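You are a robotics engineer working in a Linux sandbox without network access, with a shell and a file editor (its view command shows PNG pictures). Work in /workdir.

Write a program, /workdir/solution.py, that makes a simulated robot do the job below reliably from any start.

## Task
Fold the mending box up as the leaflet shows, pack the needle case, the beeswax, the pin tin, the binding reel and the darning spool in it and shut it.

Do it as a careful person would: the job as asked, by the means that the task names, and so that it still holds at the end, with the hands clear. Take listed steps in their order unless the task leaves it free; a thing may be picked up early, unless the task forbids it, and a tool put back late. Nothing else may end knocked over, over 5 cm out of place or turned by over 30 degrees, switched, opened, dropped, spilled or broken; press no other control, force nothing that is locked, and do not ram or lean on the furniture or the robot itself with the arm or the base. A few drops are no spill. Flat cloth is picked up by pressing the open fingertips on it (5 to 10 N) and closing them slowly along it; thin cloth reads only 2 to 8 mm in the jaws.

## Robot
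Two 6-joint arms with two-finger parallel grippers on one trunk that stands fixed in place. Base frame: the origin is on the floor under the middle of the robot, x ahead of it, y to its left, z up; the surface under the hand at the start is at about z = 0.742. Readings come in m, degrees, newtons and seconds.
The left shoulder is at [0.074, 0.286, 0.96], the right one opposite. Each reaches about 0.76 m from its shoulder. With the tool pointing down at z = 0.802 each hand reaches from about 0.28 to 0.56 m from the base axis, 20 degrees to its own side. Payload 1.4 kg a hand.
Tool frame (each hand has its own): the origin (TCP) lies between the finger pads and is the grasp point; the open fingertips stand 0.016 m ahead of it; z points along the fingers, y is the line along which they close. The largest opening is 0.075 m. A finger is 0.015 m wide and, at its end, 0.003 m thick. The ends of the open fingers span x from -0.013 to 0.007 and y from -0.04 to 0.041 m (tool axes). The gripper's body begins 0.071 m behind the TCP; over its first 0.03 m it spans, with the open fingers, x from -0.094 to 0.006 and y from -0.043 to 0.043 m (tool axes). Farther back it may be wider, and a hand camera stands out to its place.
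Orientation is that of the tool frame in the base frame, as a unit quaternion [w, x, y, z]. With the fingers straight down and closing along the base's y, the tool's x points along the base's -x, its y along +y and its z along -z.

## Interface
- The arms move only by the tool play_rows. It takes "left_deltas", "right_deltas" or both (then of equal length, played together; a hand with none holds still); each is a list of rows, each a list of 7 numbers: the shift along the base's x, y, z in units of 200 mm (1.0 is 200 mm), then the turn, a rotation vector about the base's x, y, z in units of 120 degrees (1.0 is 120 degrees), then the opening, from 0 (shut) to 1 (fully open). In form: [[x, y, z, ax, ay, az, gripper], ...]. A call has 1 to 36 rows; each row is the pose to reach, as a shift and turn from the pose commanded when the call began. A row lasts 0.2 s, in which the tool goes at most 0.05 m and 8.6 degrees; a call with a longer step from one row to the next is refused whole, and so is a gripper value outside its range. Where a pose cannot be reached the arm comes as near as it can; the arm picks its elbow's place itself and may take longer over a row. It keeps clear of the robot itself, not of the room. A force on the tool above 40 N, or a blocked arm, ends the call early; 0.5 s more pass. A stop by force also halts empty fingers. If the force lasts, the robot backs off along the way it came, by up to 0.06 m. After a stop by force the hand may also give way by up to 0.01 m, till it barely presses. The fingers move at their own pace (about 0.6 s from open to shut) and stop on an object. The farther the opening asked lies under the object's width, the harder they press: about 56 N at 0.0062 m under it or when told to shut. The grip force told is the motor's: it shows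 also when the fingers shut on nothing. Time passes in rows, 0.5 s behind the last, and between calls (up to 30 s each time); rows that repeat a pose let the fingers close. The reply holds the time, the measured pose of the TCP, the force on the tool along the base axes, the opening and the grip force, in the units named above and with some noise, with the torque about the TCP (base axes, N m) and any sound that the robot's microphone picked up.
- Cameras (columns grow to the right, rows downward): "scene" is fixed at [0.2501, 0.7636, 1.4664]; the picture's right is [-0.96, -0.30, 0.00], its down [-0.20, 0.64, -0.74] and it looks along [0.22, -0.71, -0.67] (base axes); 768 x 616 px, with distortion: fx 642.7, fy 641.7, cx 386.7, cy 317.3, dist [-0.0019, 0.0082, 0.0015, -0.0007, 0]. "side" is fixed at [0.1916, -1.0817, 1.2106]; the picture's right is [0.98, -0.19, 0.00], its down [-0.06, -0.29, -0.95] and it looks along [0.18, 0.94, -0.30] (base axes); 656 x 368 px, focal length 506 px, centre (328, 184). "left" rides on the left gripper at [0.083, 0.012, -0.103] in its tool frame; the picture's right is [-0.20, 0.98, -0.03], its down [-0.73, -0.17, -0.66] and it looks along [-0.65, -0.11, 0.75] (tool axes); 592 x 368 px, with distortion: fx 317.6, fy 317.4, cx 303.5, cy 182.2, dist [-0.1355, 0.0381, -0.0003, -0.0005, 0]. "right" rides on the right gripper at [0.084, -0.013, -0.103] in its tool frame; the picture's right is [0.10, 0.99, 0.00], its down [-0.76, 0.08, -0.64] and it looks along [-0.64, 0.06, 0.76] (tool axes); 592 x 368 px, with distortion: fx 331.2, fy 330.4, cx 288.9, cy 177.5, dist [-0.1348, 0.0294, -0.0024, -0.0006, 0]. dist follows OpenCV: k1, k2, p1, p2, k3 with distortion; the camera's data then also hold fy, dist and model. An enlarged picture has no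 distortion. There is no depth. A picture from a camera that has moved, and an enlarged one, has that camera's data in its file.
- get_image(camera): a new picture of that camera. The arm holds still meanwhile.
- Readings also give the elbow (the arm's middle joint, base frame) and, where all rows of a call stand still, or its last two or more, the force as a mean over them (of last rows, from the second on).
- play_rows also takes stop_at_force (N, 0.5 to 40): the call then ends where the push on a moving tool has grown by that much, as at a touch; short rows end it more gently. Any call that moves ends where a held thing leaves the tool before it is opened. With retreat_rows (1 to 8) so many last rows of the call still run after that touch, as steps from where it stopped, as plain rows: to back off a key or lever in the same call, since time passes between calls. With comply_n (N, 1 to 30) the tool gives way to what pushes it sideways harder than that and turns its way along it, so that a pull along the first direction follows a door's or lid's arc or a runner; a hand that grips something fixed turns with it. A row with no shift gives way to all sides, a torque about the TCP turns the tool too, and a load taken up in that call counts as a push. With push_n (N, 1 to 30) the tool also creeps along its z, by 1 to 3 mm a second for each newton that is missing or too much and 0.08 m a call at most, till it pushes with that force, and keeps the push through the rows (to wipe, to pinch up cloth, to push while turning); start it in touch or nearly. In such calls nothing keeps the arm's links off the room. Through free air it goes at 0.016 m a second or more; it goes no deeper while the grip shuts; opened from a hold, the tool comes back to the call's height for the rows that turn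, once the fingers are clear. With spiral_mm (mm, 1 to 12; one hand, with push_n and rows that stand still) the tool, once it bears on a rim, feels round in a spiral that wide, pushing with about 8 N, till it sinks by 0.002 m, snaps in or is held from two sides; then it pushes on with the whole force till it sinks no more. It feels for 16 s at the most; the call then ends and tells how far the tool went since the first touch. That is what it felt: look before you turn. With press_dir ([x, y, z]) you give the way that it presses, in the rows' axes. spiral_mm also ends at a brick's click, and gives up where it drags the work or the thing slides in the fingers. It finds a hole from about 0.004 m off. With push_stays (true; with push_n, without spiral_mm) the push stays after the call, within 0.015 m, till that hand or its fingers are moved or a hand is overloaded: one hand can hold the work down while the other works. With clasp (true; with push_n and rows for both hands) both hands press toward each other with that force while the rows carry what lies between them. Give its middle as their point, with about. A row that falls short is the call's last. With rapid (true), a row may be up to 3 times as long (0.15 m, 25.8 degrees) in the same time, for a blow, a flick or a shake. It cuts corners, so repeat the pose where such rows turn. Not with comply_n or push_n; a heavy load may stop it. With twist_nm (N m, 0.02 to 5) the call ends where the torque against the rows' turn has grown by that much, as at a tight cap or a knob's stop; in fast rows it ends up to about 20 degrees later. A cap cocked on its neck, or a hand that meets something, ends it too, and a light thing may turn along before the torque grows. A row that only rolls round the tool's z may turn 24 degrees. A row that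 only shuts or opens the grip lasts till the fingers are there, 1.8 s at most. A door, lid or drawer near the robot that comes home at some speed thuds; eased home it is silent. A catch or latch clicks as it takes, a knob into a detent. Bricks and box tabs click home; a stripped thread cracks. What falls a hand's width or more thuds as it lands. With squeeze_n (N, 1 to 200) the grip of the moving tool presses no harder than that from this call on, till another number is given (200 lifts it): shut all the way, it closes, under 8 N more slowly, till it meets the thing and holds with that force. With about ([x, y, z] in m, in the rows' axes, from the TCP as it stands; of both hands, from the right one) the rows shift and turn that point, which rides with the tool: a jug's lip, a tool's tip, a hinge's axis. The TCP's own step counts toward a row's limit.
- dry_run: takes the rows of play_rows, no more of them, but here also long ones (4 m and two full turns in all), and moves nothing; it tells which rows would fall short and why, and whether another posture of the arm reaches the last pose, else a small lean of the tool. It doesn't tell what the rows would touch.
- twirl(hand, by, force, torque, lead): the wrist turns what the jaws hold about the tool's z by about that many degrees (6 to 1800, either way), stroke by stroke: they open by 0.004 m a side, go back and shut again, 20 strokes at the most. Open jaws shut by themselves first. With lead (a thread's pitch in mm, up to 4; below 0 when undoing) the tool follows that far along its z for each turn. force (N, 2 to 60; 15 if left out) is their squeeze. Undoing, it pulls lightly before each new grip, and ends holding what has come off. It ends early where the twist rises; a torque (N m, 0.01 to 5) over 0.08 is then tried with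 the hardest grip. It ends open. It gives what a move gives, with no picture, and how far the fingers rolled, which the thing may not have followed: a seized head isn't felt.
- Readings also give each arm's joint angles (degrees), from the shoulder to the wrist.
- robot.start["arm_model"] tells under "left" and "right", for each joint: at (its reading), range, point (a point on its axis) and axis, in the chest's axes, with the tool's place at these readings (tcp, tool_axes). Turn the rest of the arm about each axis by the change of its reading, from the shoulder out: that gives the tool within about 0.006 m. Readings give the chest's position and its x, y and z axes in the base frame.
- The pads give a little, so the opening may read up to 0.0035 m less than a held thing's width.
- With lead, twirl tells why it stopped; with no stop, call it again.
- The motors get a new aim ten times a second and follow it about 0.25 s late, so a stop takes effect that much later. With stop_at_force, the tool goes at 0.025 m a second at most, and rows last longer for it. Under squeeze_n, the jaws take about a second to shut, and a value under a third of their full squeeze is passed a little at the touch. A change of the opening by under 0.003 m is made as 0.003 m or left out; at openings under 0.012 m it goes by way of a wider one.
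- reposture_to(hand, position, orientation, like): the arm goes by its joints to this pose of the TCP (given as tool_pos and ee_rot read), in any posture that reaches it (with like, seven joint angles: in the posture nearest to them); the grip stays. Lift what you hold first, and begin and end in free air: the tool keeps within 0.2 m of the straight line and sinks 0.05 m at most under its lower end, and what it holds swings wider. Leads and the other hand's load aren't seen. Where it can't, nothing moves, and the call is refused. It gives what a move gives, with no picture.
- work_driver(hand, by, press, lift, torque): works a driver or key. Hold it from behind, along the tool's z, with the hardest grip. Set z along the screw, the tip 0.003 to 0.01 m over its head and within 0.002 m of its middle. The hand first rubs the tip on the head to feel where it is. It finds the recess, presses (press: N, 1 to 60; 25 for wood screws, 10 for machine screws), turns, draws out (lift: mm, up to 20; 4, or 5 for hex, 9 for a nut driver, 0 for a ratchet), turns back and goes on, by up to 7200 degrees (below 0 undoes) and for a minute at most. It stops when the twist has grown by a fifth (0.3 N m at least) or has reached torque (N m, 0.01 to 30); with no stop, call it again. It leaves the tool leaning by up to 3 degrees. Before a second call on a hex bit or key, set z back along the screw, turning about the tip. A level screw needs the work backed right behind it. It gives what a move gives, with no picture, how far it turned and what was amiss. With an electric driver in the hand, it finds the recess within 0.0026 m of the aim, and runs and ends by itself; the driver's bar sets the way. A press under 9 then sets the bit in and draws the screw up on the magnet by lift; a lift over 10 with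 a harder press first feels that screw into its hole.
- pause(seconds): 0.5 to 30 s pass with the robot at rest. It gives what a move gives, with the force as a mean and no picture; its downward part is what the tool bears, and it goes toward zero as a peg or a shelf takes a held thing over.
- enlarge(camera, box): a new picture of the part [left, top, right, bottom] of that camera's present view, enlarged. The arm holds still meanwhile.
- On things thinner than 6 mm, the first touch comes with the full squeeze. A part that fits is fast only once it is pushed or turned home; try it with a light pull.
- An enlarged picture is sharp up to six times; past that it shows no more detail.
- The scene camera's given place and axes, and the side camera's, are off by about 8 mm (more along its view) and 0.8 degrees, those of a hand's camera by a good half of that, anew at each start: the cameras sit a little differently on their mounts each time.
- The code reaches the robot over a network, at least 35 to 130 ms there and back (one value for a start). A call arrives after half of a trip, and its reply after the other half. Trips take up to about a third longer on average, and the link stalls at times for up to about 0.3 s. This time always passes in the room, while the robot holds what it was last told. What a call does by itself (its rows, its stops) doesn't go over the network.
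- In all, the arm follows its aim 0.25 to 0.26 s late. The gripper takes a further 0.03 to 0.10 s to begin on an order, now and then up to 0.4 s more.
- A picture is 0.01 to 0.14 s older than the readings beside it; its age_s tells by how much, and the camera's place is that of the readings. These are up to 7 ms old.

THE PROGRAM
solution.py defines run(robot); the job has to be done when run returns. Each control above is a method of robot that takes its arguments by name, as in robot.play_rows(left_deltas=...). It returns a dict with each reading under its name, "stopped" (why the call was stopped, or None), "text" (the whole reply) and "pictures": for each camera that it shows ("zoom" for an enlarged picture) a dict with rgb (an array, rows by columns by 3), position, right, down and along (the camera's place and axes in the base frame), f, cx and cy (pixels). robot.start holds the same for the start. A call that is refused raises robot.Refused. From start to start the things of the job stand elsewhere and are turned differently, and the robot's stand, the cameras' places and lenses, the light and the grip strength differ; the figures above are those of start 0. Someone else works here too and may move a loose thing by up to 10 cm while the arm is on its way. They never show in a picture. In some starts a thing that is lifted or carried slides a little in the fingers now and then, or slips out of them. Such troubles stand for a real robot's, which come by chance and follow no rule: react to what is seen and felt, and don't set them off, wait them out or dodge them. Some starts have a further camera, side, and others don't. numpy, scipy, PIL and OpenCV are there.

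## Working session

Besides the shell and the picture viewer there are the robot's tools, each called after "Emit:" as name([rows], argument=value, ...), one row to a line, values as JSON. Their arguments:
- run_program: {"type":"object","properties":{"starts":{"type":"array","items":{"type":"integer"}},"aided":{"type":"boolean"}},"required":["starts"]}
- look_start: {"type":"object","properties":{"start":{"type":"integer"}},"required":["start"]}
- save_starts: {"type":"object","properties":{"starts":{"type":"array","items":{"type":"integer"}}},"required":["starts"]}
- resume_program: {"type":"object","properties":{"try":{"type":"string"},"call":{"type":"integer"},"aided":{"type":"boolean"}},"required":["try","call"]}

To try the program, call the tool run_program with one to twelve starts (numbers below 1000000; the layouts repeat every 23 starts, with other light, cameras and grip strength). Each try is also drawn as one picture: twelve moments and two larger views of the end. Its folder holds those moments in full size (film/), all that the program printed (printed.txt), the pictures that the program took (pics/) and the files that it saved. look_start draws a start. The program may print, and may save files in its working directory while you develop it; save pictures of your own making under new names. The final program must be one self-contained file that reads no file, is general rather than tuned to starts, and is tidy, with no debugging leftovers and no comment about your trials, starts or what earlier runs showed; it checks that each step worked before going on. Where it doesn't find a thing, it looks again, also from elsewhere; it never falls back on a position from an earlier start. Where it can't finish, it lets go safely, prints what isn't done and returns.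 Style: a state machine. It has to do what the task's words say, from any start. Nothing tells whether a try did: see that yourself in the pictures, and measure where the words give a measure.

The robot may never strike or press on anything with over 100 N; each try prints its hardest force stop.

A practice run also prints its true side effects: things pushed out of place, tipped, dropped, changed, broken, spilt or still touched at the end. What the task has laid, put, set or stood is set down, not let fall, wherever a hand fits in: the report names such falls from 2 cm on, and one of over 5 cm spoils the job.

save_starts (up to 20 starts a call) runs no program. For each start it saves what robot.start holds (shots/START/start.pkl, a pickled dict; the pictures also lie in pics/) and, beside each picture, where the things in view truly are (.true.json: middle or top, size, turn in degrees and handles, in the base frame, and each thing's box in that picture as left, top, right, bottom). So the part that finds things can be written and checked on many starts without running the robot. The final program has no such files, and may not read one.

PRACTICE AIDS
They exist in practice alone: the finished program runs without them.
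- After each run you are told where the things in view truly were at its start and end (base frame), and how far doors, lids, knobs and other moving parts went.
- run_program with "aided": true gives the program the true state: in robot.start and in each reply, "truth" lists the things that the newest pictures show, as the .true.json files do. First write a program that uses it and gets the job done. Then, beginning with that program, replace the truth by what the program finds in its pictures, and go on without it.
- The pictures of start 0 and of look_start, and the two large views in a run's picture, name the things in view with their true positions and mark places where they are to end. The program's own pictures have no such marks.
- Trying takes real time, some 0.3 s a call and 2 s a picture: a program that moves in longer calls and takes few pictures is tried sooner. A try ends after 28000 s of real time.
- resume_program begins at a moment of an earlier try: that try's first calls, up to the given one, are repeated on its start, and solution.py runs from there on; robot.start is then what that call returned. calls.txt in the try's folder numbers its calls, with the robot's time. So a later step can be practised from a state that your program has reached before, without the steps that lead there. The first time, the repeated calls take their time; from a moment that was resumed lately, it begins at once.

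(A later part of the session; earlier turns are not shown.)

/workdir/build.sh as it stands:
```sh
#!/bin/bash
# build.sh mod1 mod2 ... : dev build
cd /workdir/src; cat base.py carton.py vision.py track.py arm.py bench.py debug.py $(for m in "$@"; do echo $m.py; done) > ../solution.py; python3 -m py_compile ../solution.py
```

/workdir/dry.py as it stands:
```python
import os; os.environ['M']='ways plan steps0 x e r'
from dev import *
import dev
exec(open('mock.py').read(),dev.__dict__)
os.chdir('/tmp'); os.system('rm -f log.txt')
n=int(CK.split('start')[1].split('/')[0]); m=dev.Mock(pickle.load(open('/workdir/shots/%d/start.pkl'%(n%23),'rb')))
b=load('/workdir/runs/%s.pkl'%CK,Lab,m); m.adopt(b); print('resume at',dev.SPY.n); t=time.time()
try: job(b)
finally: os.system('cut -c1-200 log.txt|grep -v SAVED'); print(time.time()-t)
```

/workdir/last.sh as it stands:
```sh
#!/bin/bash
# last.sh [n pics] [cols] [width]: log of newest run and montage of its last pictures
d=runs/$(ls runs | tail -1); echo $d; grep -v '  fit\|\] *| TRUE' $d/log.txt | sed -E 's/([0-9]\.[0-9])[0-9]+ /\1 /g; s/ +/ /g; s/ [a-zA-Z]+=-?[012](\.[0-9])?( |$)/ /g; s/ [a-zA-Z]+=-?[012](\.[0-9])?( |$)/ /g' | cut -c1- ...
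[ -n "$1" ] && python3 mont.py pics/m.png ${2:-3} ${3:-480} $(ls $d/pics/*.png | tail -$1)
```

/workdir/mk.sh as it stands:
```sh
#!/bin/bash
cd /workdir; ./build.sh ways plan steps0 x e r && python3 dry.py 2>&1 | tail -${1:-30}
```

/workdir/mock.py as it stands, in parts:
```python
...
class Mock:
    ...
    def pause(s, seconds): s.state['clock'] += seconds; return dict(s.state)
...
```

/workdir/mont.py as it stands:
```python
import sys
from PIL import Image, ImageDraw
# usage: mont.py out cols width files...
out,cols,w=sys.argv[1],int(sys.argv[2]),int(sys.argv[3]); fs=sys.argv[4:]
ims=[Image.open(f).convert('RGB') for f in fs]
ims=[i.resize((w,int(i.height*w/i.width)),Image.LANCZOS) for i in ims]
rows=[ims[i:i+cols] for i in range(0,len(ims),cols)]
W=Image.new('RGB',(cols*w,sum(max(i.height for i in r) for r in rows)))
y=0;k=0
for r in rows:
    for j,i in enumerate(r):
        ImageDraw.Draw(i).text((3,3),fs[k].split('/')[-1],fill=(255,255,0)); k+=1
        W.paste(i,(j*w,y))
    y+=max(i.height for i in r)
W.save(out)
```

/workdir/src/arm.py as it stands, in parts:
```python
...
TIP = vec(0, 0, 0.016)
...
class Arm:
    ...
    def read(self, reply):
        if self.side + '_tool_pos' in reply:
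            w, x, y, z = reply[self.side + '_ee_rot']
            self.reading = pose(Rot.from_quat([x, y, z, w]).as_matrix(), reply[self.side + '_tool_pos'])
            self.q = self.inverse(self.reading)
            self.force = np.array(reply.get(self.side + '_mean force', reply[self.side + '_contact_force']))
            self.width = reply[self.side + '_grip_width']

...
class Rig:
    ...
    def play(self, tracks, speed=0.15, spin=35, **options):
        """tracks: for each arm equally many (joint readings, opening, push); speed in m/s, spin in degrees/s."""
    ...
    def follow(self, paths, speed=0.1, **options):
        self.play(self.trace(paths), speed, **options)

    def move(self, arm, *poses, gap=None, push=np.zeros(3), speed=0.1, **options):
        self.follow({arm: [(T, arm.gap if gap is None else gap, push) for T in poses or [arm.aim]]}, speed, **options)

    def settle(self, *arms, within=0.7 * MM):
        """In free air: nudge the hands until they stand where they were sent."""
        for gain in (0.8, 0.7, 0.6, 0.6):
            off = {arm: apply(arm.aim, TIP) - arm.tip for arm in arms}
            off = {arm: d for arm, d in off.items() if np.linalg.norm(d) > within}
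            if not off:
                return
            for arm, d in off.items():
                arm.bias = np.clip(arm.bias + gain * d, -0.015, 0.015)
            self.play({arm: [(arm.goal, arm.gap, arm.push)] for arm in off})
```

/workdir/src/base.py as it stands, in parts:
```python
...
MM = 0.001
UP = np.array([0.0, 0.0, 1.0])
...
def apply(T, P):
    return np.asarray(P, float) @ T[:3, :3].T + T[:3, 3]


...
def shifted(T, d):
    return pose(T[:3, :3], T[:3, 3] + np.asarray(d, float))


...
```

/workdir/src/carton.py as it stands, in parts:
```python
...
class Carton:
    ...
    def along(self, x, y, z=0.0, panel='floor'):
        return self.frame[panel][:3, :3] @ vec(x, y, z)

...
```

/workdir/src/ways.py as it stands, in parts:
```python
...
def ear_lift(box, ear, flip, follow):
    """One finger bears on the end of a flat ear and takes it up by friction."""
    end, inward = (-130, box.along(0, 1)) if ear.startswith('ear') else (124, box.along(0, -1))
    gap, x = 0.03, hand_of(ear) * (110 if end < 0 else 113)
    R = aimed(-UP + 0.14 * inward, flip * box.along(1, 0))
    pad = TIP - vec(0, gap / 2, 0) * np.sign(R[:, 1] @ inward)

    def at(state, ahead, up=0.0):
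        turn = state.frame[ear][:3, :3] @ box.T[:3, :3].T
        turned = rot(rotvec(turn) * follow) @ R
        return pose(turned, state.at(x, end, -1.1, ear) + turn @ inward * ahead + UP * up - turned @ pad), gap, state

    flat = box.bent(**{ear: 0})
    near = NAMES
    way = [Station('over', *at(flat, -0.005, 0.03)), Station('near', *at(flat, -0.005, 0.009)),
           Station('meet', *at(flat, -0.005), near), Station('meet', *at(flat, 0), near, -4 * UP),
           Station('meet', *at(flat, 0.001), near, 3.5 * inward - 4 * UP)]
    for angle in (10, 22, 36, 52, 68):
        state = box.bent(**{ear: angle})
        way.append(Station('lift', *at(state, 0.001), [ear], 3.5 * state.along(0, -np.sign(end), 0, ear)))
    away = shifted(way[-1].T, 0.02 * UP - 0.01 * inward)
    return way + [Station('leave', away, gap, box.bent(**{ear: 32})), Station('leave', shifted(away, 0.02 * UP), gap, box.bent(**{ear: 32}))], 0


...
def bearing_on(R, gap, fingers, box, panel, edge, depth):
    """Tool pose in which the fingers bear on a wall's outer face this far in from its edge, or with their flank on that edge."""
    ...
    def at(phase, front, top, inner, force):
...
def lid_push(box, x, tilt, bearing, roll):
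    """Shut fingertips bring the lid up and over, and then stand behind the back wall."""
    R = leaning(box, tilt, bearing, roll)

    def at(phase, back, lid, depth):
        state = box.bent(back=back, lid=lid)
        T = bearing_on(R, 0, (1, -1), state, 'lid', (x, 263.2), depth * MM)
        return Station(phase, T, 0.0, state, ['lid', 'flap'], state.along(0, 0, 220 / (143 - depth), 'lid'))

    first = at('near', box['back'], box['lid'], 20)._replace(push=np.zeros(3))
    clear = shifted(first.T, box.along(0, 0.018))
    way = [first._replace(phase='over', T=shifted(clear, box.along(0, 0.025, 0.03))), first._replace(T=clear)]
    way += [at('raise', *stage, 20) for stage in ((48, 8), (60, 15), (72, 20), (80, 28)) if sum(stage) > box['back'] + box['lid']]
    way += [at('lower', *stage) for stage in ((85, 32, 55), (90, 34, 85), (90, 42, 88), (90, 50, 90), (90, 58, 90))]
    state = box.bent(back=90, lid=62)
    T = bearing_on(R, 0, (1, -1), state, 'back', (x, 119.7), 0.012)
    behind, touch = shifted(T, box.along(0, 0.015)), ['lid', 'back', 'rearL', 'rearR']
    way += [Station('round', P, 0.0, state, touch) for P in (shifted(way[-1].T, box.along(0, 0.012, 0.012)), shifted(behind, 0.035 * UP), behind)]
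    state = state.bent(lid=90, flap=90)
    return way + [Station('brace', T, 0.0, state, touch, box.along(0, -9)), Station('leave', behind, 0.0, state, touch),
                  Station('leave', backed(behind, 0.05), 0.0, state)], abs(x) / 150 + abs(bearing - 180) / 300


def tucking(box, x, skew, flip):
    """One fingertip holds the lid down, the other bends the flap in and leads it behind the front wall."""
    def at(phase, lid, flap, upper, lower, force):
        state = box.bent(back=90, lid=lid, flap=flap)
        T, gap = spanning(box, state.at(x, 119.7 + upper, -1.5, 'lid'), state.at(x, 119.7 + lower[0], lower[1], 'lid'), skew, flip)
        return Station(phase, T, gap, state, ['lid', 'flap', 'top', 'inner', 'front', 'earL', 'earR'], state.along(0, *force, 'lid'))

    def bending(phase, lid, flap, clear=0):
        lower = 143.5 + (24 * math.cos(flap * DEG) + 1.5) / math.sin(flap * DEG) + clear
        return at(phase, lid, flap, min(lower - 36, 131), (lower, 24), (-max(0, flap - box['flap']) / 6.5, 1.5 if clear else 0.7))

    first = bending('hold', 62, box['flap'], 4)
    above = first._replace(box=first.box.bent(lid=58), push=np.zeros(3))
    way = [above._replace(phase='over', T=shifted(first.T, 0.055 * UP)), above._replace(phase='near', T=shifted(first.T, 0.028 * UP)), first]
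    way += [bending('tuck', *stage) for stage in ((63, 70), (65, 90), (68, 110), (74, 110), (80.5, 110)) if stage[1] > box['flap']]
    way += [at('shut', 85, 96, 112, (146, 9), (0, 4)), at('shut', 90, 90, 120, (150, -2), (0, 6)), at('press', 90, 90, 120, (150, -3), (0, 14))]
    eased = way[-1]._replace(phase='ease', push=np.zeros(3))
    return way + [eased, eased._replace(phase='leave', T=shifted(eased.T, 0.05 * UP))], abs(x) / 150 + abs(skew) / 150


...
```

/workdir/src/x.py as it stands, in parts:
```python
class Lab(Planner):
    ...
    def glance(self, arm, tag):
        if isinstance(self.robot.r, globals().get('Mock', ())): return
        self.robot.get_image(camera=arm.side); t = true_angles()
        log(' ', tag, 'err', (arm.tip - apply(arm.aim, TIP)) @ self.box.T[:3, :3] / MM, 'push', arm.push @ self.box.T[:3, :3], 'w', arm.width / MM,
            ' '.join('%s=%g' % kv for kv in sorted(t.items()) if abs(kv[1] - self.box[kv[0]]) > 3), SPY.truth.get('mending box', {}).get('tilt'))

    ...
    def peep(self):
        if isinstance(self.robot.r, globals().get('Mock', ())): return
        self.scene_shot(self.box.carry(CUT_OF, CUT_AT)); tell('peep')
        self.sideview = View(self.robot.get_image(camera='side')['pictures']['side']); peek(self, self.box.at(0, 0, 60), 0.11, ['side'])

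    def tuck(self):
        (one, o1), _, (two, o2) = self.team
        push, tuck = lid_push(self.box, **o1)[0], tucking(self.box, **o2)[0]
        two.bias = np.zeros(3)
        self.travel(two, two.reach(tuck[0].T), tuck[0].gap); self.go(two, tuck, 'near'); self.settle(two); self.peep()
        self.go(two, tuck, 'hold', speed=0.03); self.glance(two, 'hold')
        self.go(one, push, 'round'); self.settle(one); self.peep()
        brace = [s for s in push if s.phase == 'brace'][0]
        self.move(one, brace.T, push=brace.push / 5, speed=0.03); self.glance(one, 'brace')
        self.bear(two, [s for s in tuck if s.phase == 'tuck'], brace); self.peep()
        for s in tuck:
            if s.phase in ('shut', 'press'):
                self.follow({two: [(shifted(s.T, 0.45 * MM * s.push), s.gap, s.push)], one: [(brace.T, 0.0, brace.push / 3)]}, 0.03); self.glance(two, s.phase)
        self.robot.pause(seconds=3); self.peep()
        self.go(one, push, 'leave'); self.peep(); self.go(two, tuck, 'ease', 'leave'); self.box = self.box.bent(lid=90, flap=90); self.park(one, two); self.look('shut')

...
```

Emit:
resume_program(try="039_start18", call=597, aided=true)

```text
start 18: the program ran to its end; ended at 1022 s after 90 calls; force stops 0; side effects: pb box flap is still touched; picture: runs/040_start18/film.png
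truly, at the start (base frame, m): mending box middle [0.409, 0.192, 0.742], turned -49.0 degrees; needle case middle [0.517, -0.211, 0.759], turned -22.0 degrees; mending box inside top [0.41, 0.193, 0.743], turned -49.0 degrees; beeswax middle [0.515, -0.129, 0.759], turned 44.0 degrees; pin tin middle [0.575, -0.125, 0.76], turned -82.0 degrees; binding reel middle [0.665, -0.204, 0.76], turned 62.0 degrees; darning spool middle [0.608, -0.204, 0.763], turned -128.0 degrees; mending box wall top middle [0.316, 0.111, 0.742], turned to -0.0 degrees (shut 90.0, open 0.0); mending box inner wall middle [0.298, 0.095, 0.742], turned to 0.0 degrees (shut 90.0, open 0.0); mending box front wall middle [0.335, 0.127, 0.742], turned to -0.0 degrees (shut 90.0, open 0.0); mending box right front ear middle [0.408, 0.041, 0.742], turned to -0.0 degrees (shut 90.0, open 0.0); mending box left front ear middle [0.259, 0.211, 0.742], turned to -0.0 degrees (shut 90.0, open 0.0); mending box right side middle [0.483, 0.106, 0.742], turned to 0.0 degrees (shut 90.0, open 0.0); mending box left side middle [0.335, 0.277, 0.742], turned to 0.0 degrees (shut 90.0, open 0.0); mending box back wall middle [0.483, 0.256, 0.742], turned to -0.0 degrees (shut 90.0, open 0.0); mending box right back ear middle [0.557, 0.171, 0.742], turned to 0.0 degrees (shut 90.0, open 0.0)
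truly, at the end (base frame, m): mending box middle [0.314, 0.391, 0.742], turned -149.0 degrees; needle case middle [0.517, -0.211, 0.759], turned -22.0 degrees; mending box inside top [0.315, 0.389, 0.743], turned -149.0 degrees; beeswax middle [0.515, -0.129, 0.759], turned 44.0 degrees; pin tin middle [0.575, -0.125, 0.76], turned -82.0 degrees; binding reel middle [0.665, -0.204, 0.76], turned 62.0 degrees; darning spool middle [0.608, -0.204, 0.763], turned -128.0 degrees; mending box lid middle [0.376, 0.287, 0.839], turned to 44.7 degrees (shut 90.0, open 0.0); mending box lid flap middle [0.373, 0.294, 0.909], turned to 100.0 degrees (shut 90.0, open 0.0); mending box left lid wing middle [0.443, 0.346, 0.844], turned to 88.1 degrees (shut 90.0, open 0.0); mending box right lid wing middle [0.293, 0.255, 0.844], turned to 87.6 degrees (shut 90.0, open 0.0); mending box back wall middle [0.363, 0.31, 0.755], turned to 37.4 degrees (shut 90.0, open 0.0); mending box left back ear middle [0.41, 0.362, 0.764], turned to 88.9 degrees (shut 90.0, open 0.0); mending box right back ear middle [0.294, 0.292, 0.764], turned to 88.8 degrees (shut 90.0, open 0.0); mending box left side middle [0.393, 0.438, 0.764], turned to 88.9 degrees (shut 90.0, open 0.0); mending box right side middle [0.235, 0.343, 0.764], turned to 88.7 degrees (shut 90.0, open 0.0)
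truly, parts that move: mending box wall top turns from 90 (shut) to 0 (open) degrees: -0 at the start, -0 to 80.6 on the way, 80.4 at the end; mending box inner wall turns from 90 (shut) to 0 (open) degrees: 0 at the start, 0 to 99.9 on the way, 98.5 at the end; mending box front wall turns from 90 (shut) to 0 (open) degrees: -0 at the start, -0 to 90.7 on the way, 89.4 at the end; mending box right front ear turns from 90 (shut) to 0 (open) degrees: -0 at the start, -0 to -0 on the way, -0 at the end; mending box left front ear turns from 90 (shut) to 0 (open) degrees: -0 at the start, -0 to 90.3 on the way, 89.5 at the end; mending box right side turns from 90 (shut) to 0 (open) degrees: 0 at the start, 0 to 88.7 on the way, 88.7 at the end; mending box left side turns from 90 (shut) to 0 (open) degrees: 0 at the start, 0 to 88.9 on the way, 88.9 at the end; mending box back wall turns from 90 (shut) to 0 (open) degrees: -0 at the start, -0 to 90.6 on the way, 37.4 at the end
```

```bash
cd /workdir && N=60 ./last.sh | sed -E 's/ (rear|ear|side)[LR]=(8[89]|9[01])(\.[0-9])?//g'; python3 mont.py pics/m.png 4 400 $(ls runs/040*/pics/*zoom.png | tail -16)
```

```text
runs/040_start18
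[597 0s] == right {'x': 0, 'tilt': 52, 'bearing': 140, 'roll': -30} 0.87
[597 0s] == left {'depth': 10, 'skew': 0, 'flip': -1} 1.0
[597 0s] == left {'x': 0, 'skew': 0, 'flip': -1} 1.0
[606 951s] hold err [-2.1 -2.2 -3.45] push [ 0. 6. -18.] w 13.3 0
[614 962s] raise 60 err [ 0.0 -7.1 7.95] push [-0. -1.4 1. ] w 0.0 0
[617 966s] raise 67 err [-0.7 -0.8 2.69] push [-0. -1.0 0.27] w 0.0 lid=4 0
[619 968s] raise 72 err [-1.5 1.0 3.71] push [ 0. -0.7 -0.02] w 0.0 lid=6.2 0
[622 971s] raise 80 err [-0.7 -1.5 3.47] push [-0. -1.6 -0.54] w 0.0 lid=13.4 0
[623 971s] peep | TRUE [0.397, 0.25, 0.742] -149.0 0 flap=52.4 front=90.6 inner=98.6 lid=13.4 top=80.4 wingL=88.6 wingR=87.9
[627 973s] lower 84 err [ 0.9 -0.8 1.25] push [-0. -2.2 -1.13] w 0.0 back=90.6 lid=23 0
[629 975s] lower 86 err [ 1.8 -8.8 11.28] push [-0. -3.1 -2.1 ] w 0.0 back=90.6 lid=32.9 0
[631 976s] lower 94 err [ 3.1 -9.2 7.35] push [-0. -2.7 -2.49] w 0.0 back=90.6 lid=41.9 0
[633 978s] lower 102 err [ 3.5 -9.6 8.24] push [-0. -2.1 -2.61] w 0.0 back=90.6 lid=48.1 0
[635 979s] lower 110 err [ 3.6 -8.4 5.83] push [-0. -1.8 -2.92] w 0.0 back=90.6 lid=55.5 0
[636 979s] peep | TRUE [0.397, 0.25, 0.742] -149.0 0 back=90.6 flap=52.4 front=90.6 inner=98.5 lid=55.4 top=80.4 wingR=87.9
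[640 982s] lowered | TRUE [0.397, 0.25, 0.742] -149.0 0 back=90.6 flap=52.4 front=89.4 inner=98.5 lid=55.6 top=80.4 wingR=87.9
[640 982s] SAVED lowered
[645 990s] peep | TRUE [0.397, 0.25, 0.742] -149.0 0 back=90.6 flap=52.4 lid=55.9 top=80.4 wingL=88.6 wingR=87.9
[649 992s] hold err [ 0.0 -3.5 -0.62] push [-0. -0.7 -1.32] w 44.5 lid=62.5 0
[655 998s] peep | TRUE [0.397, 0.25, 0.742] -149.0 0 back=90.6 flap=52.4 front=89.4 inner=98.5 lid=62.4 top=80.4
[659 1000s] brace err [ 2.1 -8.4 1.63] push [-0. -1.8 0. ] w 0.0 lid=61.3 0
[661 1002s] tuck 580 err [ 0.0 -2.4 0.51] push [ 0. 2.0 -1.85] w 44.5 flap=76.2 lid=62.7 0
[663 1003s] tuck 602 err [0.0 0.8 0.31] push [ 0. 4.4 -2.76] w 44.8 flap=104.9 lid=65.1 0
[665 1004s] tuck 625 err [-1.6 13.3 4.39] push [-0. 6.4 -3.24] w 44.5 back=81.6 flap=144.1 lid=64.2 0
[667 1006s] tuck 631 err [-3.1 14.6 9.3 ] push [-0. 3.5 -1.34] w 44.1 back=82.5 flap=143 lid=66.4 0
[669 1007s] tuck 637 err [-3.6 10.3 11.84] push [-0. 0.3 -0.07] w 44.5 back=86.9 flap=142.9 lid=68.7 0
[670 1007s] peep | TRUE [0.384, 0.27, 0.742] -153.0 0 back=86.9 flap=142.9 front=89.4 inner=98.5 lid=68.7 top=80.4 wingL=88.6
[674 1009s] shut err [-1.7 33.3 27.01] push [-0. -0.3 -3.98] w 37.2 back=83.1 flap=150.4 lid=68.8 5
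[676 1011s] shut err [-4.5 58.8 38.97] push [ 0. -0. -6.] w 31.5 back=86.1 flap=154.7 lid=85.7 37
[678 1013s] press err [-3.4 59.5 38.3 ] push [ -0. -0. -14.] w 32.3 back=86.1 flap=154.3 lid=85.8 37
[680 1016s] peep | TRUE [0.392, 0.264, 0.788] -153.0 37 back=86.1 flap=154.3 front=89.4 inner=98.5 lid=85.8 top=80.4 wingL=88.2
[684 1019s] peep | TRUE [0.392, 0.264, 0.788] -153.0 37 back=86 flap=154.3 front=89.4 inner=98.5 lid=85.9 top=80.4 wingL=88.1 wingR=87.7
[687 1022s] REPLY ['stopped in row 11 (left hand): the held thing left the tool; the commanded pose is now the measured one']
[687 1022s] 2, in go
 self.follow({arm: [(s.T, s.gap, s.push) for s in way if s.phase in phases]}, speed)
 ~~~~~~~~~~~^^^^^^^^^^^^^^^^^^^^^^^^^^^^^^^^^^^^^^^^^^^^^^^^^^^^^^^^^^^^^^^^^^^^^^^^
 File "solution.py", line 630, in follow
 self.play(self.trace(paths), speed, **options)
 ~~~~~~~~~^^^^^^^^^^^^^^^^^^^^^^^^^^^^^^^^^^^^^
 File "solution.py", line 597, in play
 raise Stuck('the move was cut short: %s' % (reply['stopped'] or 'out of reach'))
<run_path>.Stuck: the move was cut short: stopped in row 11 (left hand): the held thing left the tool; the commanded pose is now the measured one
```

View /workdir/pics/m.png

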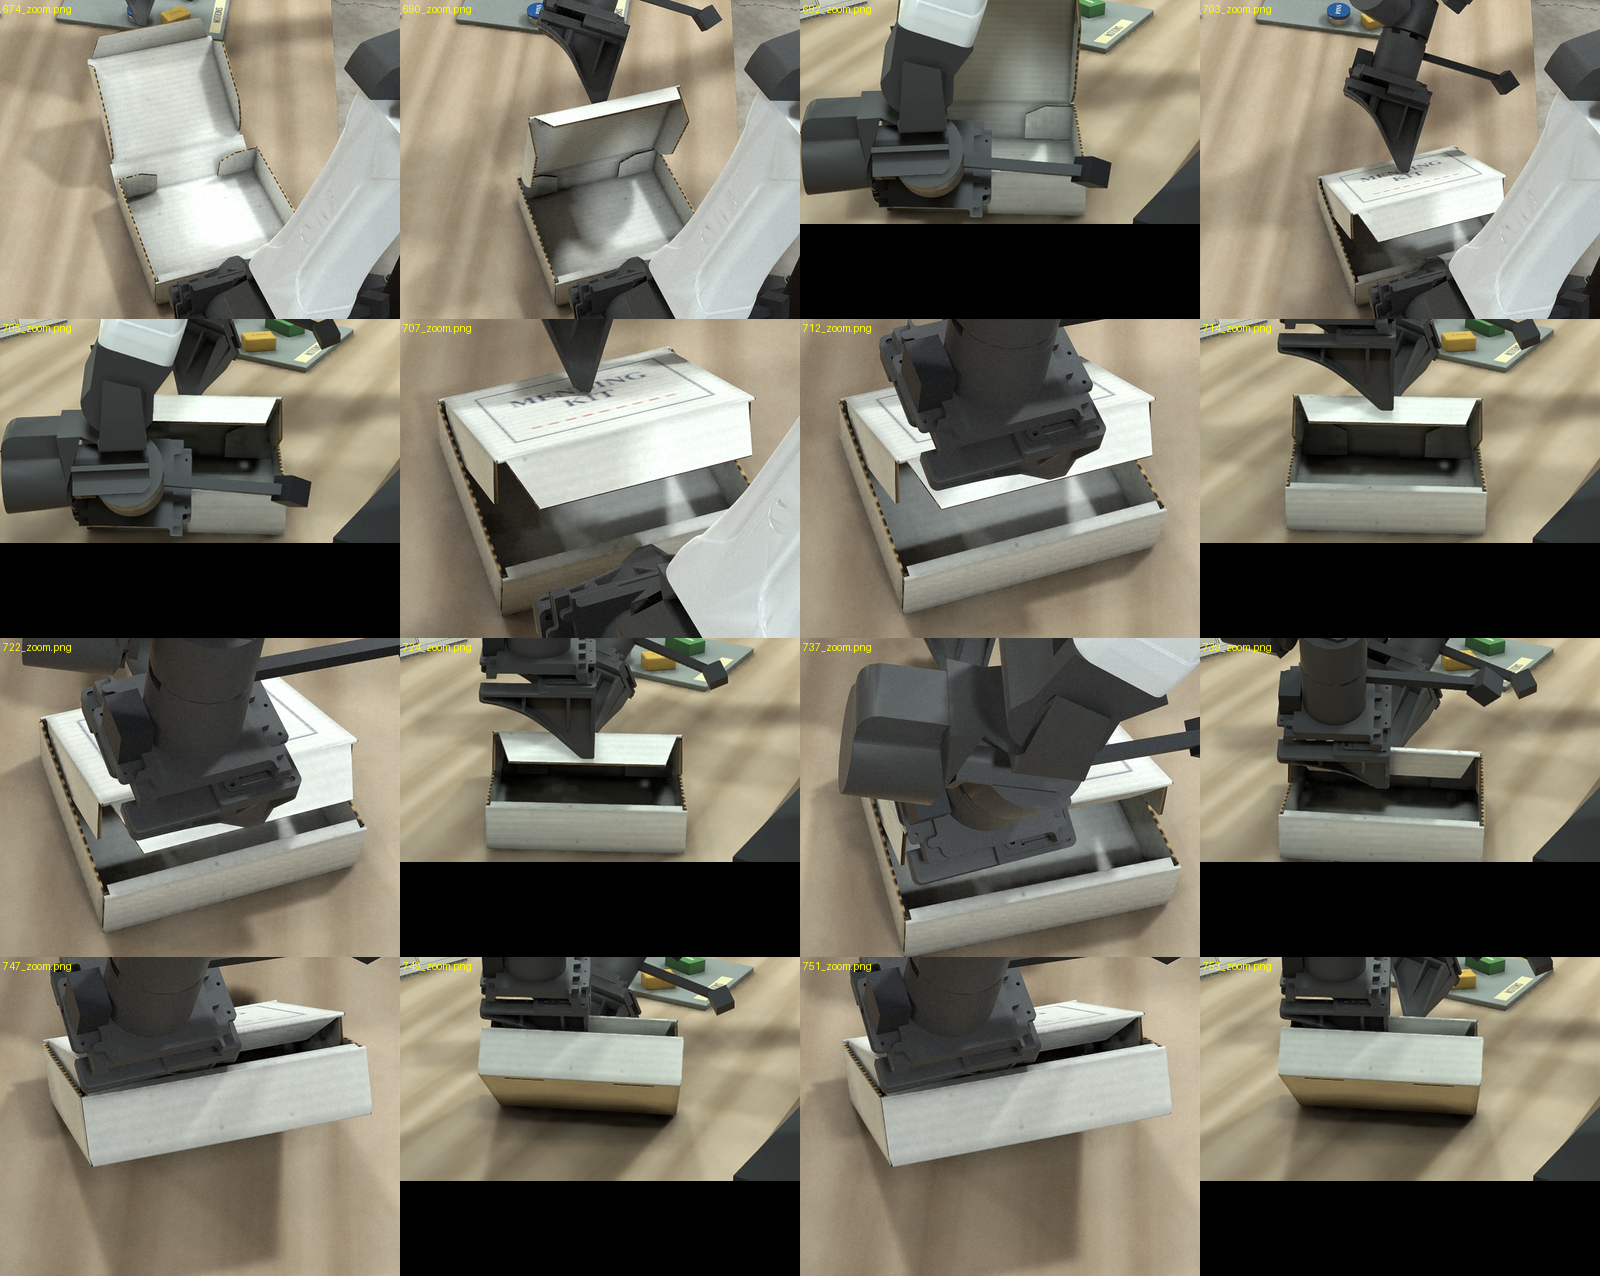

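```bash
cd /workdir
python3 - <<'E'
s=open('src/arm.py').read()
a=s.index('    def settle(')
s=s[:a]+'''    def settle(self, *arms, within=0.7 * MM, free=None):
        """Nudge the hands until they stand where they were sent. `free` gives the directions in which a hand in touch can move."""
        axes = {arm: np.array((free or {}).get(arm, np.eye(3))) for arm in arms}
        for gain in (0.8, 0.7, 0.6, 0.6):
            off = {arm: axes[arm] @ (apply(arm.aim, TIP) - arm.tip) @ axes[arm] for arm in arms}
            off = {arm: d for arm, d in off.items() if np.linalg.norm(d) > within}
            if not off:
                return
            for arm, d in off.items():
                arm.bias = np.clip(arm.bias + gain * d, -0.015, 0.015)
            self.play({arm: [(arm.goal, arm.gap, arm.push)] for arm in off})
'''
open('src/arm.py','w').write(s)
s=open('src/ways.py').read()
s=s.replace("(-max(0, flap - box['flap']) / 6.5, 1.5 if clear else 0.7)","(-max(0, flap - box['flap']) ** 0.5 / 2, 1.3)").replace("(68, 110), (74, 110), (80.5, 110)","(68, 103), (73, 111), (80.5, 111)")
s=s.replace("box.along(0, -9))","box.along(0, -1))")
open('src/ways.py','w').write(s)
s=open('src/x.py').read()
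a=s.index("        self.move(one, brace.T, push=brace.push / 5"); e=s.index("        self.robot.pause(seconds=3)")
s=s[:a]+'''        self.move(one, brace.T, speed=0.03); self.glance(one, 'brace'); back = self.box.along(0, 1)
        for s in tuck:
            if s.phase in ('tuck', 'shut', 'press'):
                counter = -back * max(s.push @ back, 0)
                self.follow({two: [(shifted(s.T, 0.45 * MM * s.push), s.gap, s.push)], one: [(shifted(brace.T, 0.45 * MM * counter), 0.0, counter)]}, 0.03)
                if s.phase == 'tuck': self.glance(two, 'pre'); self.settle(one, two, within=1.5 * MM, free={one: [back], two: [back, UP]}); self.glance(one, 'brace')
                self.glance(two, s.phase); self.peep()
'''+s[e:]
open('src/x.py','w').write(s)
E
cat > src/e.py <<'E'

CK = '040_start18/ck_lowered'
def job(b):
    b.tuck()
E
sed -i "s#| cut -c1-220#| sed -E 's/ (rear|ear|side|wing)[LR]=(8[789]|9[01])(\\\\.[0-9])?//g; s/ (front=89.4|inner=98.5|top=80.4)//g' | cut -c1-220#" last.sh; ./mk.sh
```

```text
cut: log.txt: No such file or directory
resume at 640
0.484161376953125
```

Emit:
resume_program(try="040_start18", call=640, aided=true)

```text
start 18: the program ran to its end; ended at 1037 s after 84 calls; force stops 0; side effects: none; picture: runs/041_start18/film.png
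truly, at the start (base frame, m): mending box middle [0.409, 0.192, 0.742], turned -49.0 degrees; needle case middle [0.517, -0.211, 0.759], turned -22.0 degrees; mending box inside top [0.41, 0.193, 0.743], turned -49.0 degrees; beeswax middle [0.515, -0.129, 0.759], turned 44.0 degrees; pin tin middle [0.575, -0.125, 0.76], turned -82.0 degrees; binding reel middle [0.665, -0.204, 0.76], turned 62.0 degrees; darning spool middle [0.608, -0.204, 0.763], turned -128.0 degrees; mending box wall top middle [0.316, 0.111, 0.742], turned to -0.0 degrees (shut 90.0, open 0.0); mending box inner wall middle [0.298, 0.095, 0.742], turned to 0.0 degrees (shut 90.0, open 0.0); mending box front wall middle [0.335, 0.127, 0.742], turned to -0.0 degrees (shut 90.0, open 0.0); mending box right front ear middle [0.408, 0.041, 0.742], turned to -0.0 degrees (shut 90.0, open 0.0); mending box left front ear middle [0.259, 0.211, 0.742], turned to -0.0 degrees (shut 90.0, open 0.0); mending box right side middle [0.483, 0.106, 0.742], turned to 0.0 degrees (shut 90.0, open 0.0); mending box left side middle [0.335, 0.277, 0.742], turned to 0.0 degrees (shut 90.0, open 0.0); mending box back wall middle [0.483, 0.256, 0.742], turned to -0.0 degrees (shut 90.0, open 0.0); mending box right back ear middle [0.557, 0.171, 0.742], turned to 0.0 degrees (shut 90.0, open 0.0)
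truly, at the end (base frame, m): mending box middle [0.383, 0.285, 0.742], turned -149.0 degrees; needle case middle [0.517, -0.211, 0.759], turned -22.0 degrees; mending box inside top [0.383, 0.283, 0.743], turned -149.0 degrees; beeswax middle [0.515, -0.129, 0.759], turned 44.0 degrees; pin tin middle [0.575, -0.125, 0.76], turned -82.0 degrees; binding reel middle [0.665, -0.204, 0.76], turned 62.0 degrees; darning spool middle [0.608, -0.204, 0.763], turned -128.0 degrees; mending box wall top middle [0.344, 0.348, 0.786], turned to 80.4 degrees (shut 90.0, open 0.0); mending box lid flap middle [0.408, 0.243, 0.914], turned to 71.2 degrees (shut 90.0, open 0.0); mending box front wall middle [0.342, 0.35, 0.764], turned to 89.4 degrees (shut 90.0, open 0.0); mending box inner wall middle [0.346, 0.344, 0.765], turned to 98.5 degrees (shut 90.0, open 0.0); mending box left front ear middle [0.4, 0.381, 0.764], turned to 89.5 degrees (shut 90.0, open 0.0); mending box right side middle [0.304, 0.237, 0.764], turned to 88.8 degrees (shut 90.0, open 0.0); mending box lid middle [0.427, 0.213, 0.845], turned to 54.4 degrees (shut 90.0, open 0.0); mending box left lid wing middle [0.493, 0.272, 0.843], turned to 87.7 degrees (shut 90.0, open 0.0); mending box left side middle [0.461, 0.333, 0.764], turned to 88.9 degrees (shut 90.0, open 0.0)
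truly, parts that move: mending box wall top turns from 90 (shut) to 0 (open) degrees: -0 at the start, -0 to 80.4 on the way, 80.4 at the end; mending box inner wall turns from 90 (shut) to 0 (open) degrees: 0 at the start, 0 to 98.6 on the way, 98.5 at the end; mending box front wall turns from 90 (shut) to 0 (open) degrees: -0 at the start, -0 to 90.7 on the way, 89.4 at the end; mending box right front ear turns from 90 (shut) to 0 (open) degrees: -0 at the start, -0 to 89.5 on the way, 89.5 at the end; mending box left front ear turns from 90 (shut) to 0 (open) degrees: -0 at the start, -0 to 89.5 on the way, 89.5 at the end; mending box right side turns from 90 (shut) to 0 (open) degrees: 0 at the start, 0 to 88.8 on the way, 88.8 at the end; mending box left side turns from 90 (shut) to 0 (open) degrees: 0 at the start, 0 to 88.9 on the way, 88.9 at the end; mending box back wall turns from 90 (shut) to 0 (open) degrees: -0 at the start, -0 to 90.6 on the way, 82.5 at the end
```

```bash
cd /workdir && N=60 ./last.sh; python3 mont.py pics/m.png 4 400 $(ls runs/041*/pics/*zoom.png | tail -15)
```

```text
runs/041_start18
[645 990s] peep | TRUE [0.397, 0.25, 0.742] -149.0 0 back=90.6 flap=52.4 lid=58.5
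[649 992s] hold err [-0.1 -1.5 1.91] push [-0. -0.6 -1.15] w 44.5 lid=61.1 0
[653 997s] peep | TRUE [0.397, 0.25, 0.742] -149.0 0 back=90.6 flap=52.4 lid=61.1
[657 999s] brace err [-0.7 -2.7 1.1 ] push [0. 0. 0.] w 0.0 lid=61.1 0
[659 1000s] pre err [-0.2 -1.7 1.2 ] push [ 0. 1.2 -2.11] w 44.5 flap=64.8 lid=63.7 0
[663 1003s] brace err [-1.2 -1.5 0.97] push [-0. -1.2 0. ] w 0.0 flap=67 lid=65 0
[664 1003s] tuck err [ 0.0 -0.2 0. ] push [ 0. 1.2 -2.11] w 44.5 flap=67 lid=65 0
[665 1003s] peep | TRUE [0.397, 0.251, 0.742] -149.0 0 back=89 flap=67 lid=65
[669 1005s] pre err [ 0.1 -1.0 0.48] push [ 0. 2.2 -2.47] w 44.5 back=84.3 flap=75.1 lid=72.5 0
[670 1005s] brace err [-0.7 -0.0 -0.52] push [-0. -2.2 0. ] w 0.0 back=84.3 flap=75.1 lid=72.5 0
[671 1005s] tuck err [ 0.1 -1.0 0.48] push [ 0. 2.2 -2.47] w 44.5 back=84.3 flap=75.1 lid=72.5 0
[672 1005s] peep | TRUE [0.397, 0.251, 0.742] -149.0 0 back=84.3 flap=75.1 lid=72.5
[676 1007s] pre err [-0.1 -3.8 -1.3 ] push [ 0. 2.8 -2.54] w 44.5 back=84.9 flap=82.7 lid=76.3 0
[679 1009s] brace err [-0.9 0.3 -0.41] push [ 0. -2.8 0. ] w 0.0 back=84.8 flap=90.8 lid=75.7 0
[680 1009s] tuck err [ 0.4 0.1 -0.79] push [ 0. 2.8 -2.54] w 44.5 back=84.8 flap=90.8 lid=75.7 0
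[681 1009s] peep | TRUE [0.397, 0.25, 0.742] -149.0 0 back=84.8 flap=90.8 lid=75.7
[685 1011s] pre err [ 0.8 -0.3 0.17] push [ 0. 3.2 -2.36] w 44.8 back=85.4 flap=97.5 lid=79.6 0
[686 1011s] brace err [-0.9 0.3 0.09] push [-0. -3.2 0. ] w 0.0 back=85.4 flap=97.5 lid=79.6 0
[687 1011s] tuck err [ 0.8 -0.3 0.17] push [ 0. 3.2 -2.36] w 44.8 back=85.4 flap=97.5 lid=79.6 0
[688 1011s] peep | TRUE [0.397, 0.249, 0.742] -149.0 0 back=85.4 flap=97.5 lid=79.6
[692 1013s] pre err [ 1.1 0.8 -0.7 ] push [-0. 3.5 -1.91] w 44.8 back=86.3 flap=100.1 lid=86.1 0
[693 1013s] brace err [-0.8 1.0 -0.76] push [ 0. -3.5 0. ] w 0.0 back=86.3 flap=100.1 lid=86.1 0
[694 1013s] tuck err [ 1.1 0.8 -0.7 ] push [-0. 3.5 -1.91] w 44.8 back=86.3 flap=100.1 lid=86.1 0
[695 1013s] peep | TRUE [0.397, 0.248, 0.742] -149.0 0 back=86.3 flap=100.1 lid=86.1
[699 1016s] shut err [-0.3 14.9 9.97] push [-0. -0.3 -3.98] w 38.4 back=85.9 flap=116.2 lid=82.9 0
[700 1016s] peep | TRUE [0.398, 0.248, 0.742] -149.0 0 back=85.9 flap=116.2 lid=82.9
[704 1018s] shut err [-0.9 35.0 28.35] push [ 0. -0. -6.] w 36.5 back=86.6 flap=118.9 lid=91.3 17
[705 1018s] peep | TRUE [0.401, 0.245, 0.764] -149.0 17 back=86.6 flap=118.9 lid=91.3
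[709 1020s] press err [-1. 35.6 30.44] push [ -0. -0. -14.] w 36.5 back=86.6 flap=118.5 lid=91.3 17
[710 1020s] peep | TRUE [0.401, 0.245, 0.764] -149.0 17 back=86.6 flap=118.5 lid=91.3
[714 1025s] peep | TRUE [0.401, 0.245, 0.764] -149.0 17 back=86.6 flap=118.5 lid=91.3
[718 1027s] peep | TRUE [0.401, 0.245, 0.764] -149.0 16 back=86.6 flap=118.4 lid=91.4
[724 1037s] shut | TRUE [0.383, 0.285, 0.742] -149.0 0 flap=71.2 lid=54.4
```

View /workdir/pics/m.png

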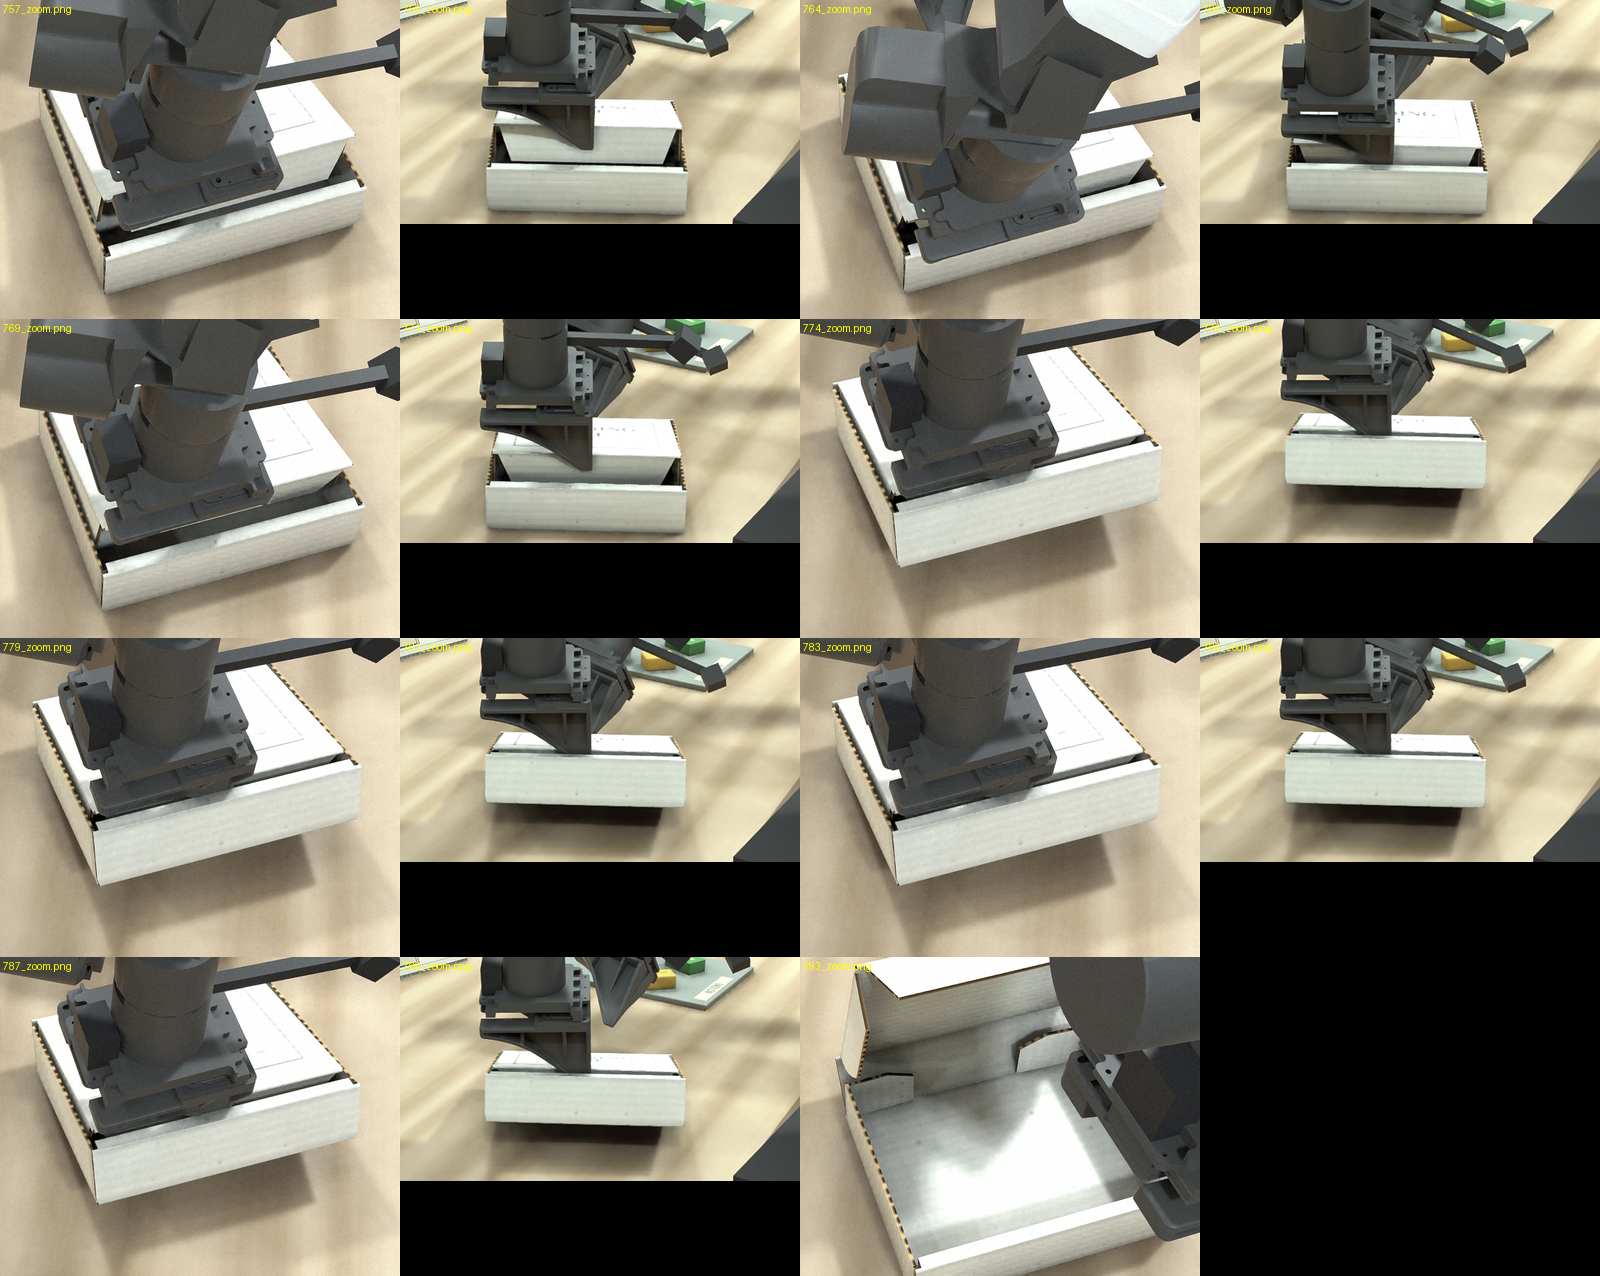

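```bash
cd /workdir && python3 - <<'E'
s=open('src/ways.py').read()
s=s.replace("(73, 111), (80.5, 111)","(72, 111), (78.5, 111)")
s=s.replace("    way += [at('shut', 85, 96, 112, (146, 9), (0, 4)), at('shut', 90, 90, 120, (150, -2), (0, 6)), at('press', 90, 90, 120, (150, -3), (0, 14))]",
"    way += [at('free', 79, 97, 100, lower, (0, 2)) for lower in ((145, 17), (152, 8), (152, -4))]\n    way += [at('shut', 90, 90, 100, (151, -4), (0, 4)), at('press', 90, 90, 100, (151, -4), (0, 12))]")
s=s.replace("T = bearing_on(R, 0, (1, -1), state, 'back', (x, 119.7), 0.012)","T = shifted(bearing_on(R, 0, (1, -1), state, 'back', (x, 119.7), 0.01), box.along(0, -0.002))")
open('src/ways.py','w').write(s)
s=open('src/x.py').read()
s=s.replace("            if s.phase in ('tuck', 'shut', 'press'):\n","            if s.phase == 'free': one.bias, two.bias = unloaded\n            if s.phase in ('tuck', 'free', 'shut', 'press'):\n").replace("back = self.box.along(0, 1)\n","back = self.box.along(0, 1); unloaded = one.bias, two.bias\n").replace("self.glance(two, 'pre'); ","").replace("; self.glance(one, 'brace')\n","\n")
open('src/x.py','w').write(s)
E
./mk.sh
```

```text
cut: log.txt: No such file or directory
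resume at 640
0.47597789764404297
```

Emit:
resume_program(try="040_start18", call=640, aided=true)

```text
start 18: the program ran to its end; ended at 1046 s after 94 calls; force stops 0; side effects: none; picture: runs/042_start18/film.png
truly, at the start (base frame, m): mending box middle [0.409, 0.192, 0.742], turned -49.0 degrees; needle case middle [0.517, -0.211, 0.759], turned -22.0 degrees; mending box inside top [0.41, 0.193, 0.743], turned -49.0 degrees; beeswax middle [0.515, -0.129, 0.759], turned 44.0 degrees; pin tin middle [0.575, -0.125, 0.76], turned -82.0 degrees; binding reel middle [0.665, -0.204, 0.76], turned 62.0 degrees; darning spool middle [0.608, -0.204, 0.763], turned -128.0 degrees; mending box wall top middle [0.316, 0.111, 0.742], turned to -0.0 degrees (shut 90.0, open 0.0); mending box inner wall middle [0.298, 0.095, 0.742], turned to 0.0 degrees (shut 90.0, open 0.0); mending box front wall middle [0.335, 0.127, 0.742], turned to -0.0 degrees (shut 90.0, open 0.0); mending box right front ear middle [0.408, 0.041, 0.742], turned to -0.0 degrees (shut 90.0, open 0.0); mending box left front ear middle [0.259, 0.211, 0.742], turned to -0.0 degrees (shut 90.0, open 0.0); mending box right side middle [0.483, 0.106, 0.742], turned to 0.0 degrees (shut 90.0, open 0.0); mending box left side middle [0.335, 0.277, 0.742], turned to 0.0 degrees (shut 90.0, open 0.0); mending box back wall middle [0.483, 0.256, 0.742], turned to -0.0 degrees (shut 90.0, open 0.0); mending box right back ear middle [0.557, 0.171, 0.742], turned to 0.0 degrees (shut 90.0, open 0.0)
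truly, at the end (base frame, m): mending box middle [0.396, 0.251, 0.742], turned -148.0 degrees; needle case middle [0.517, -0.211, 0.759], turned -22.0 degrees; mending box inside top [0.397, 0.25, 0.743], turned -148.0 degrees; beeswax middle [0.515, -0.129, 0.759], turned 44.0 degrees; pin tin middle [0.575, -0.125, 0.76], turned -82.0 degrees; binding reel middle [0.665, -0.204, 0.76], turned 62.0 degrees; darning spool middle [0.608, -0.204, 0.763], turned -128.0 degrees; mending box wall top middle [0.358, 0.314, 0.786], turned to 80.5 degrees (shut 90.0, open 0.0); mending box front wall middle [0.356, 0.317, 0.764], turned to 89.4 degrees (shut 90.0, open 0.0); mending box inner wall middle [0.36, 0.311, 0.765], turned to 98.5 degrees (shut 90.0, open 0.0); mending box lid flap middle [0.362, 0.307, 0.763], turned to 84.6 degrees (shut 90.0, open 0.0); mending box left front ear middle [0.413, 0.348, 0.764], turned to 89.5 degrees (shut 90.0, open 0.0); mending box lid middle [0.4, 0.245, 0.782], turned to 94.8 degrees (shut 90.0, open 0.0); mending box right side middle [0.318, 0.203, 0.764], turned to 89.5 degrees (shut 90.0, open 0.0); mending box left side middle [0.474, 0.299, 0.764], turned to 89.5 degrees (shut 90.0, open 0.0); mending box left lid wing middle [0.473, 0.293, 0.766], turned to 88.0 degrees (shut 90.0, open 0.0)
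truly, parts that move: mending box wall top turns from 90 (shut) to 0 (open) degrees: -0 at the start, -0 to 80.5 on the way, 80.5 at the end; mending box inner wall turns from 90 (shut) to 0 (open) degrees: 0 at the start, 0 to 98.5 on the way, 98.5 at the end; mending box front wall turns from 90 (shut) to 0 (open) degrees: -0 at the start, -0 to 89.4 on the way, 89.4 at the end; mending box right front ear turns from 90 (shut) to 0 (open) degrees: -0 at the start, -0 to 89.5 on the way, 89.5 at the end; mending box left front ear turns from 90 (shut) to 0 (open) degrees: -0 at the start, -0 to 89.5 on the way, 89.5 at the end; mending box right side turns from 90 (shut) to 0 (open) degrees: 0 at the start, 0 to 89.5 on the way, 89.5 at the end; mending box left side turns from 90 (shut) to 0 (open) degrees: 0 at the start, 0 to 89.5 on the way, 89.5 at the end; mending box back wall turns from 90 (shut) to 0 (open) degrees: -0 at the start, -0 to 90.6 on the way, 87.2 at the end
```

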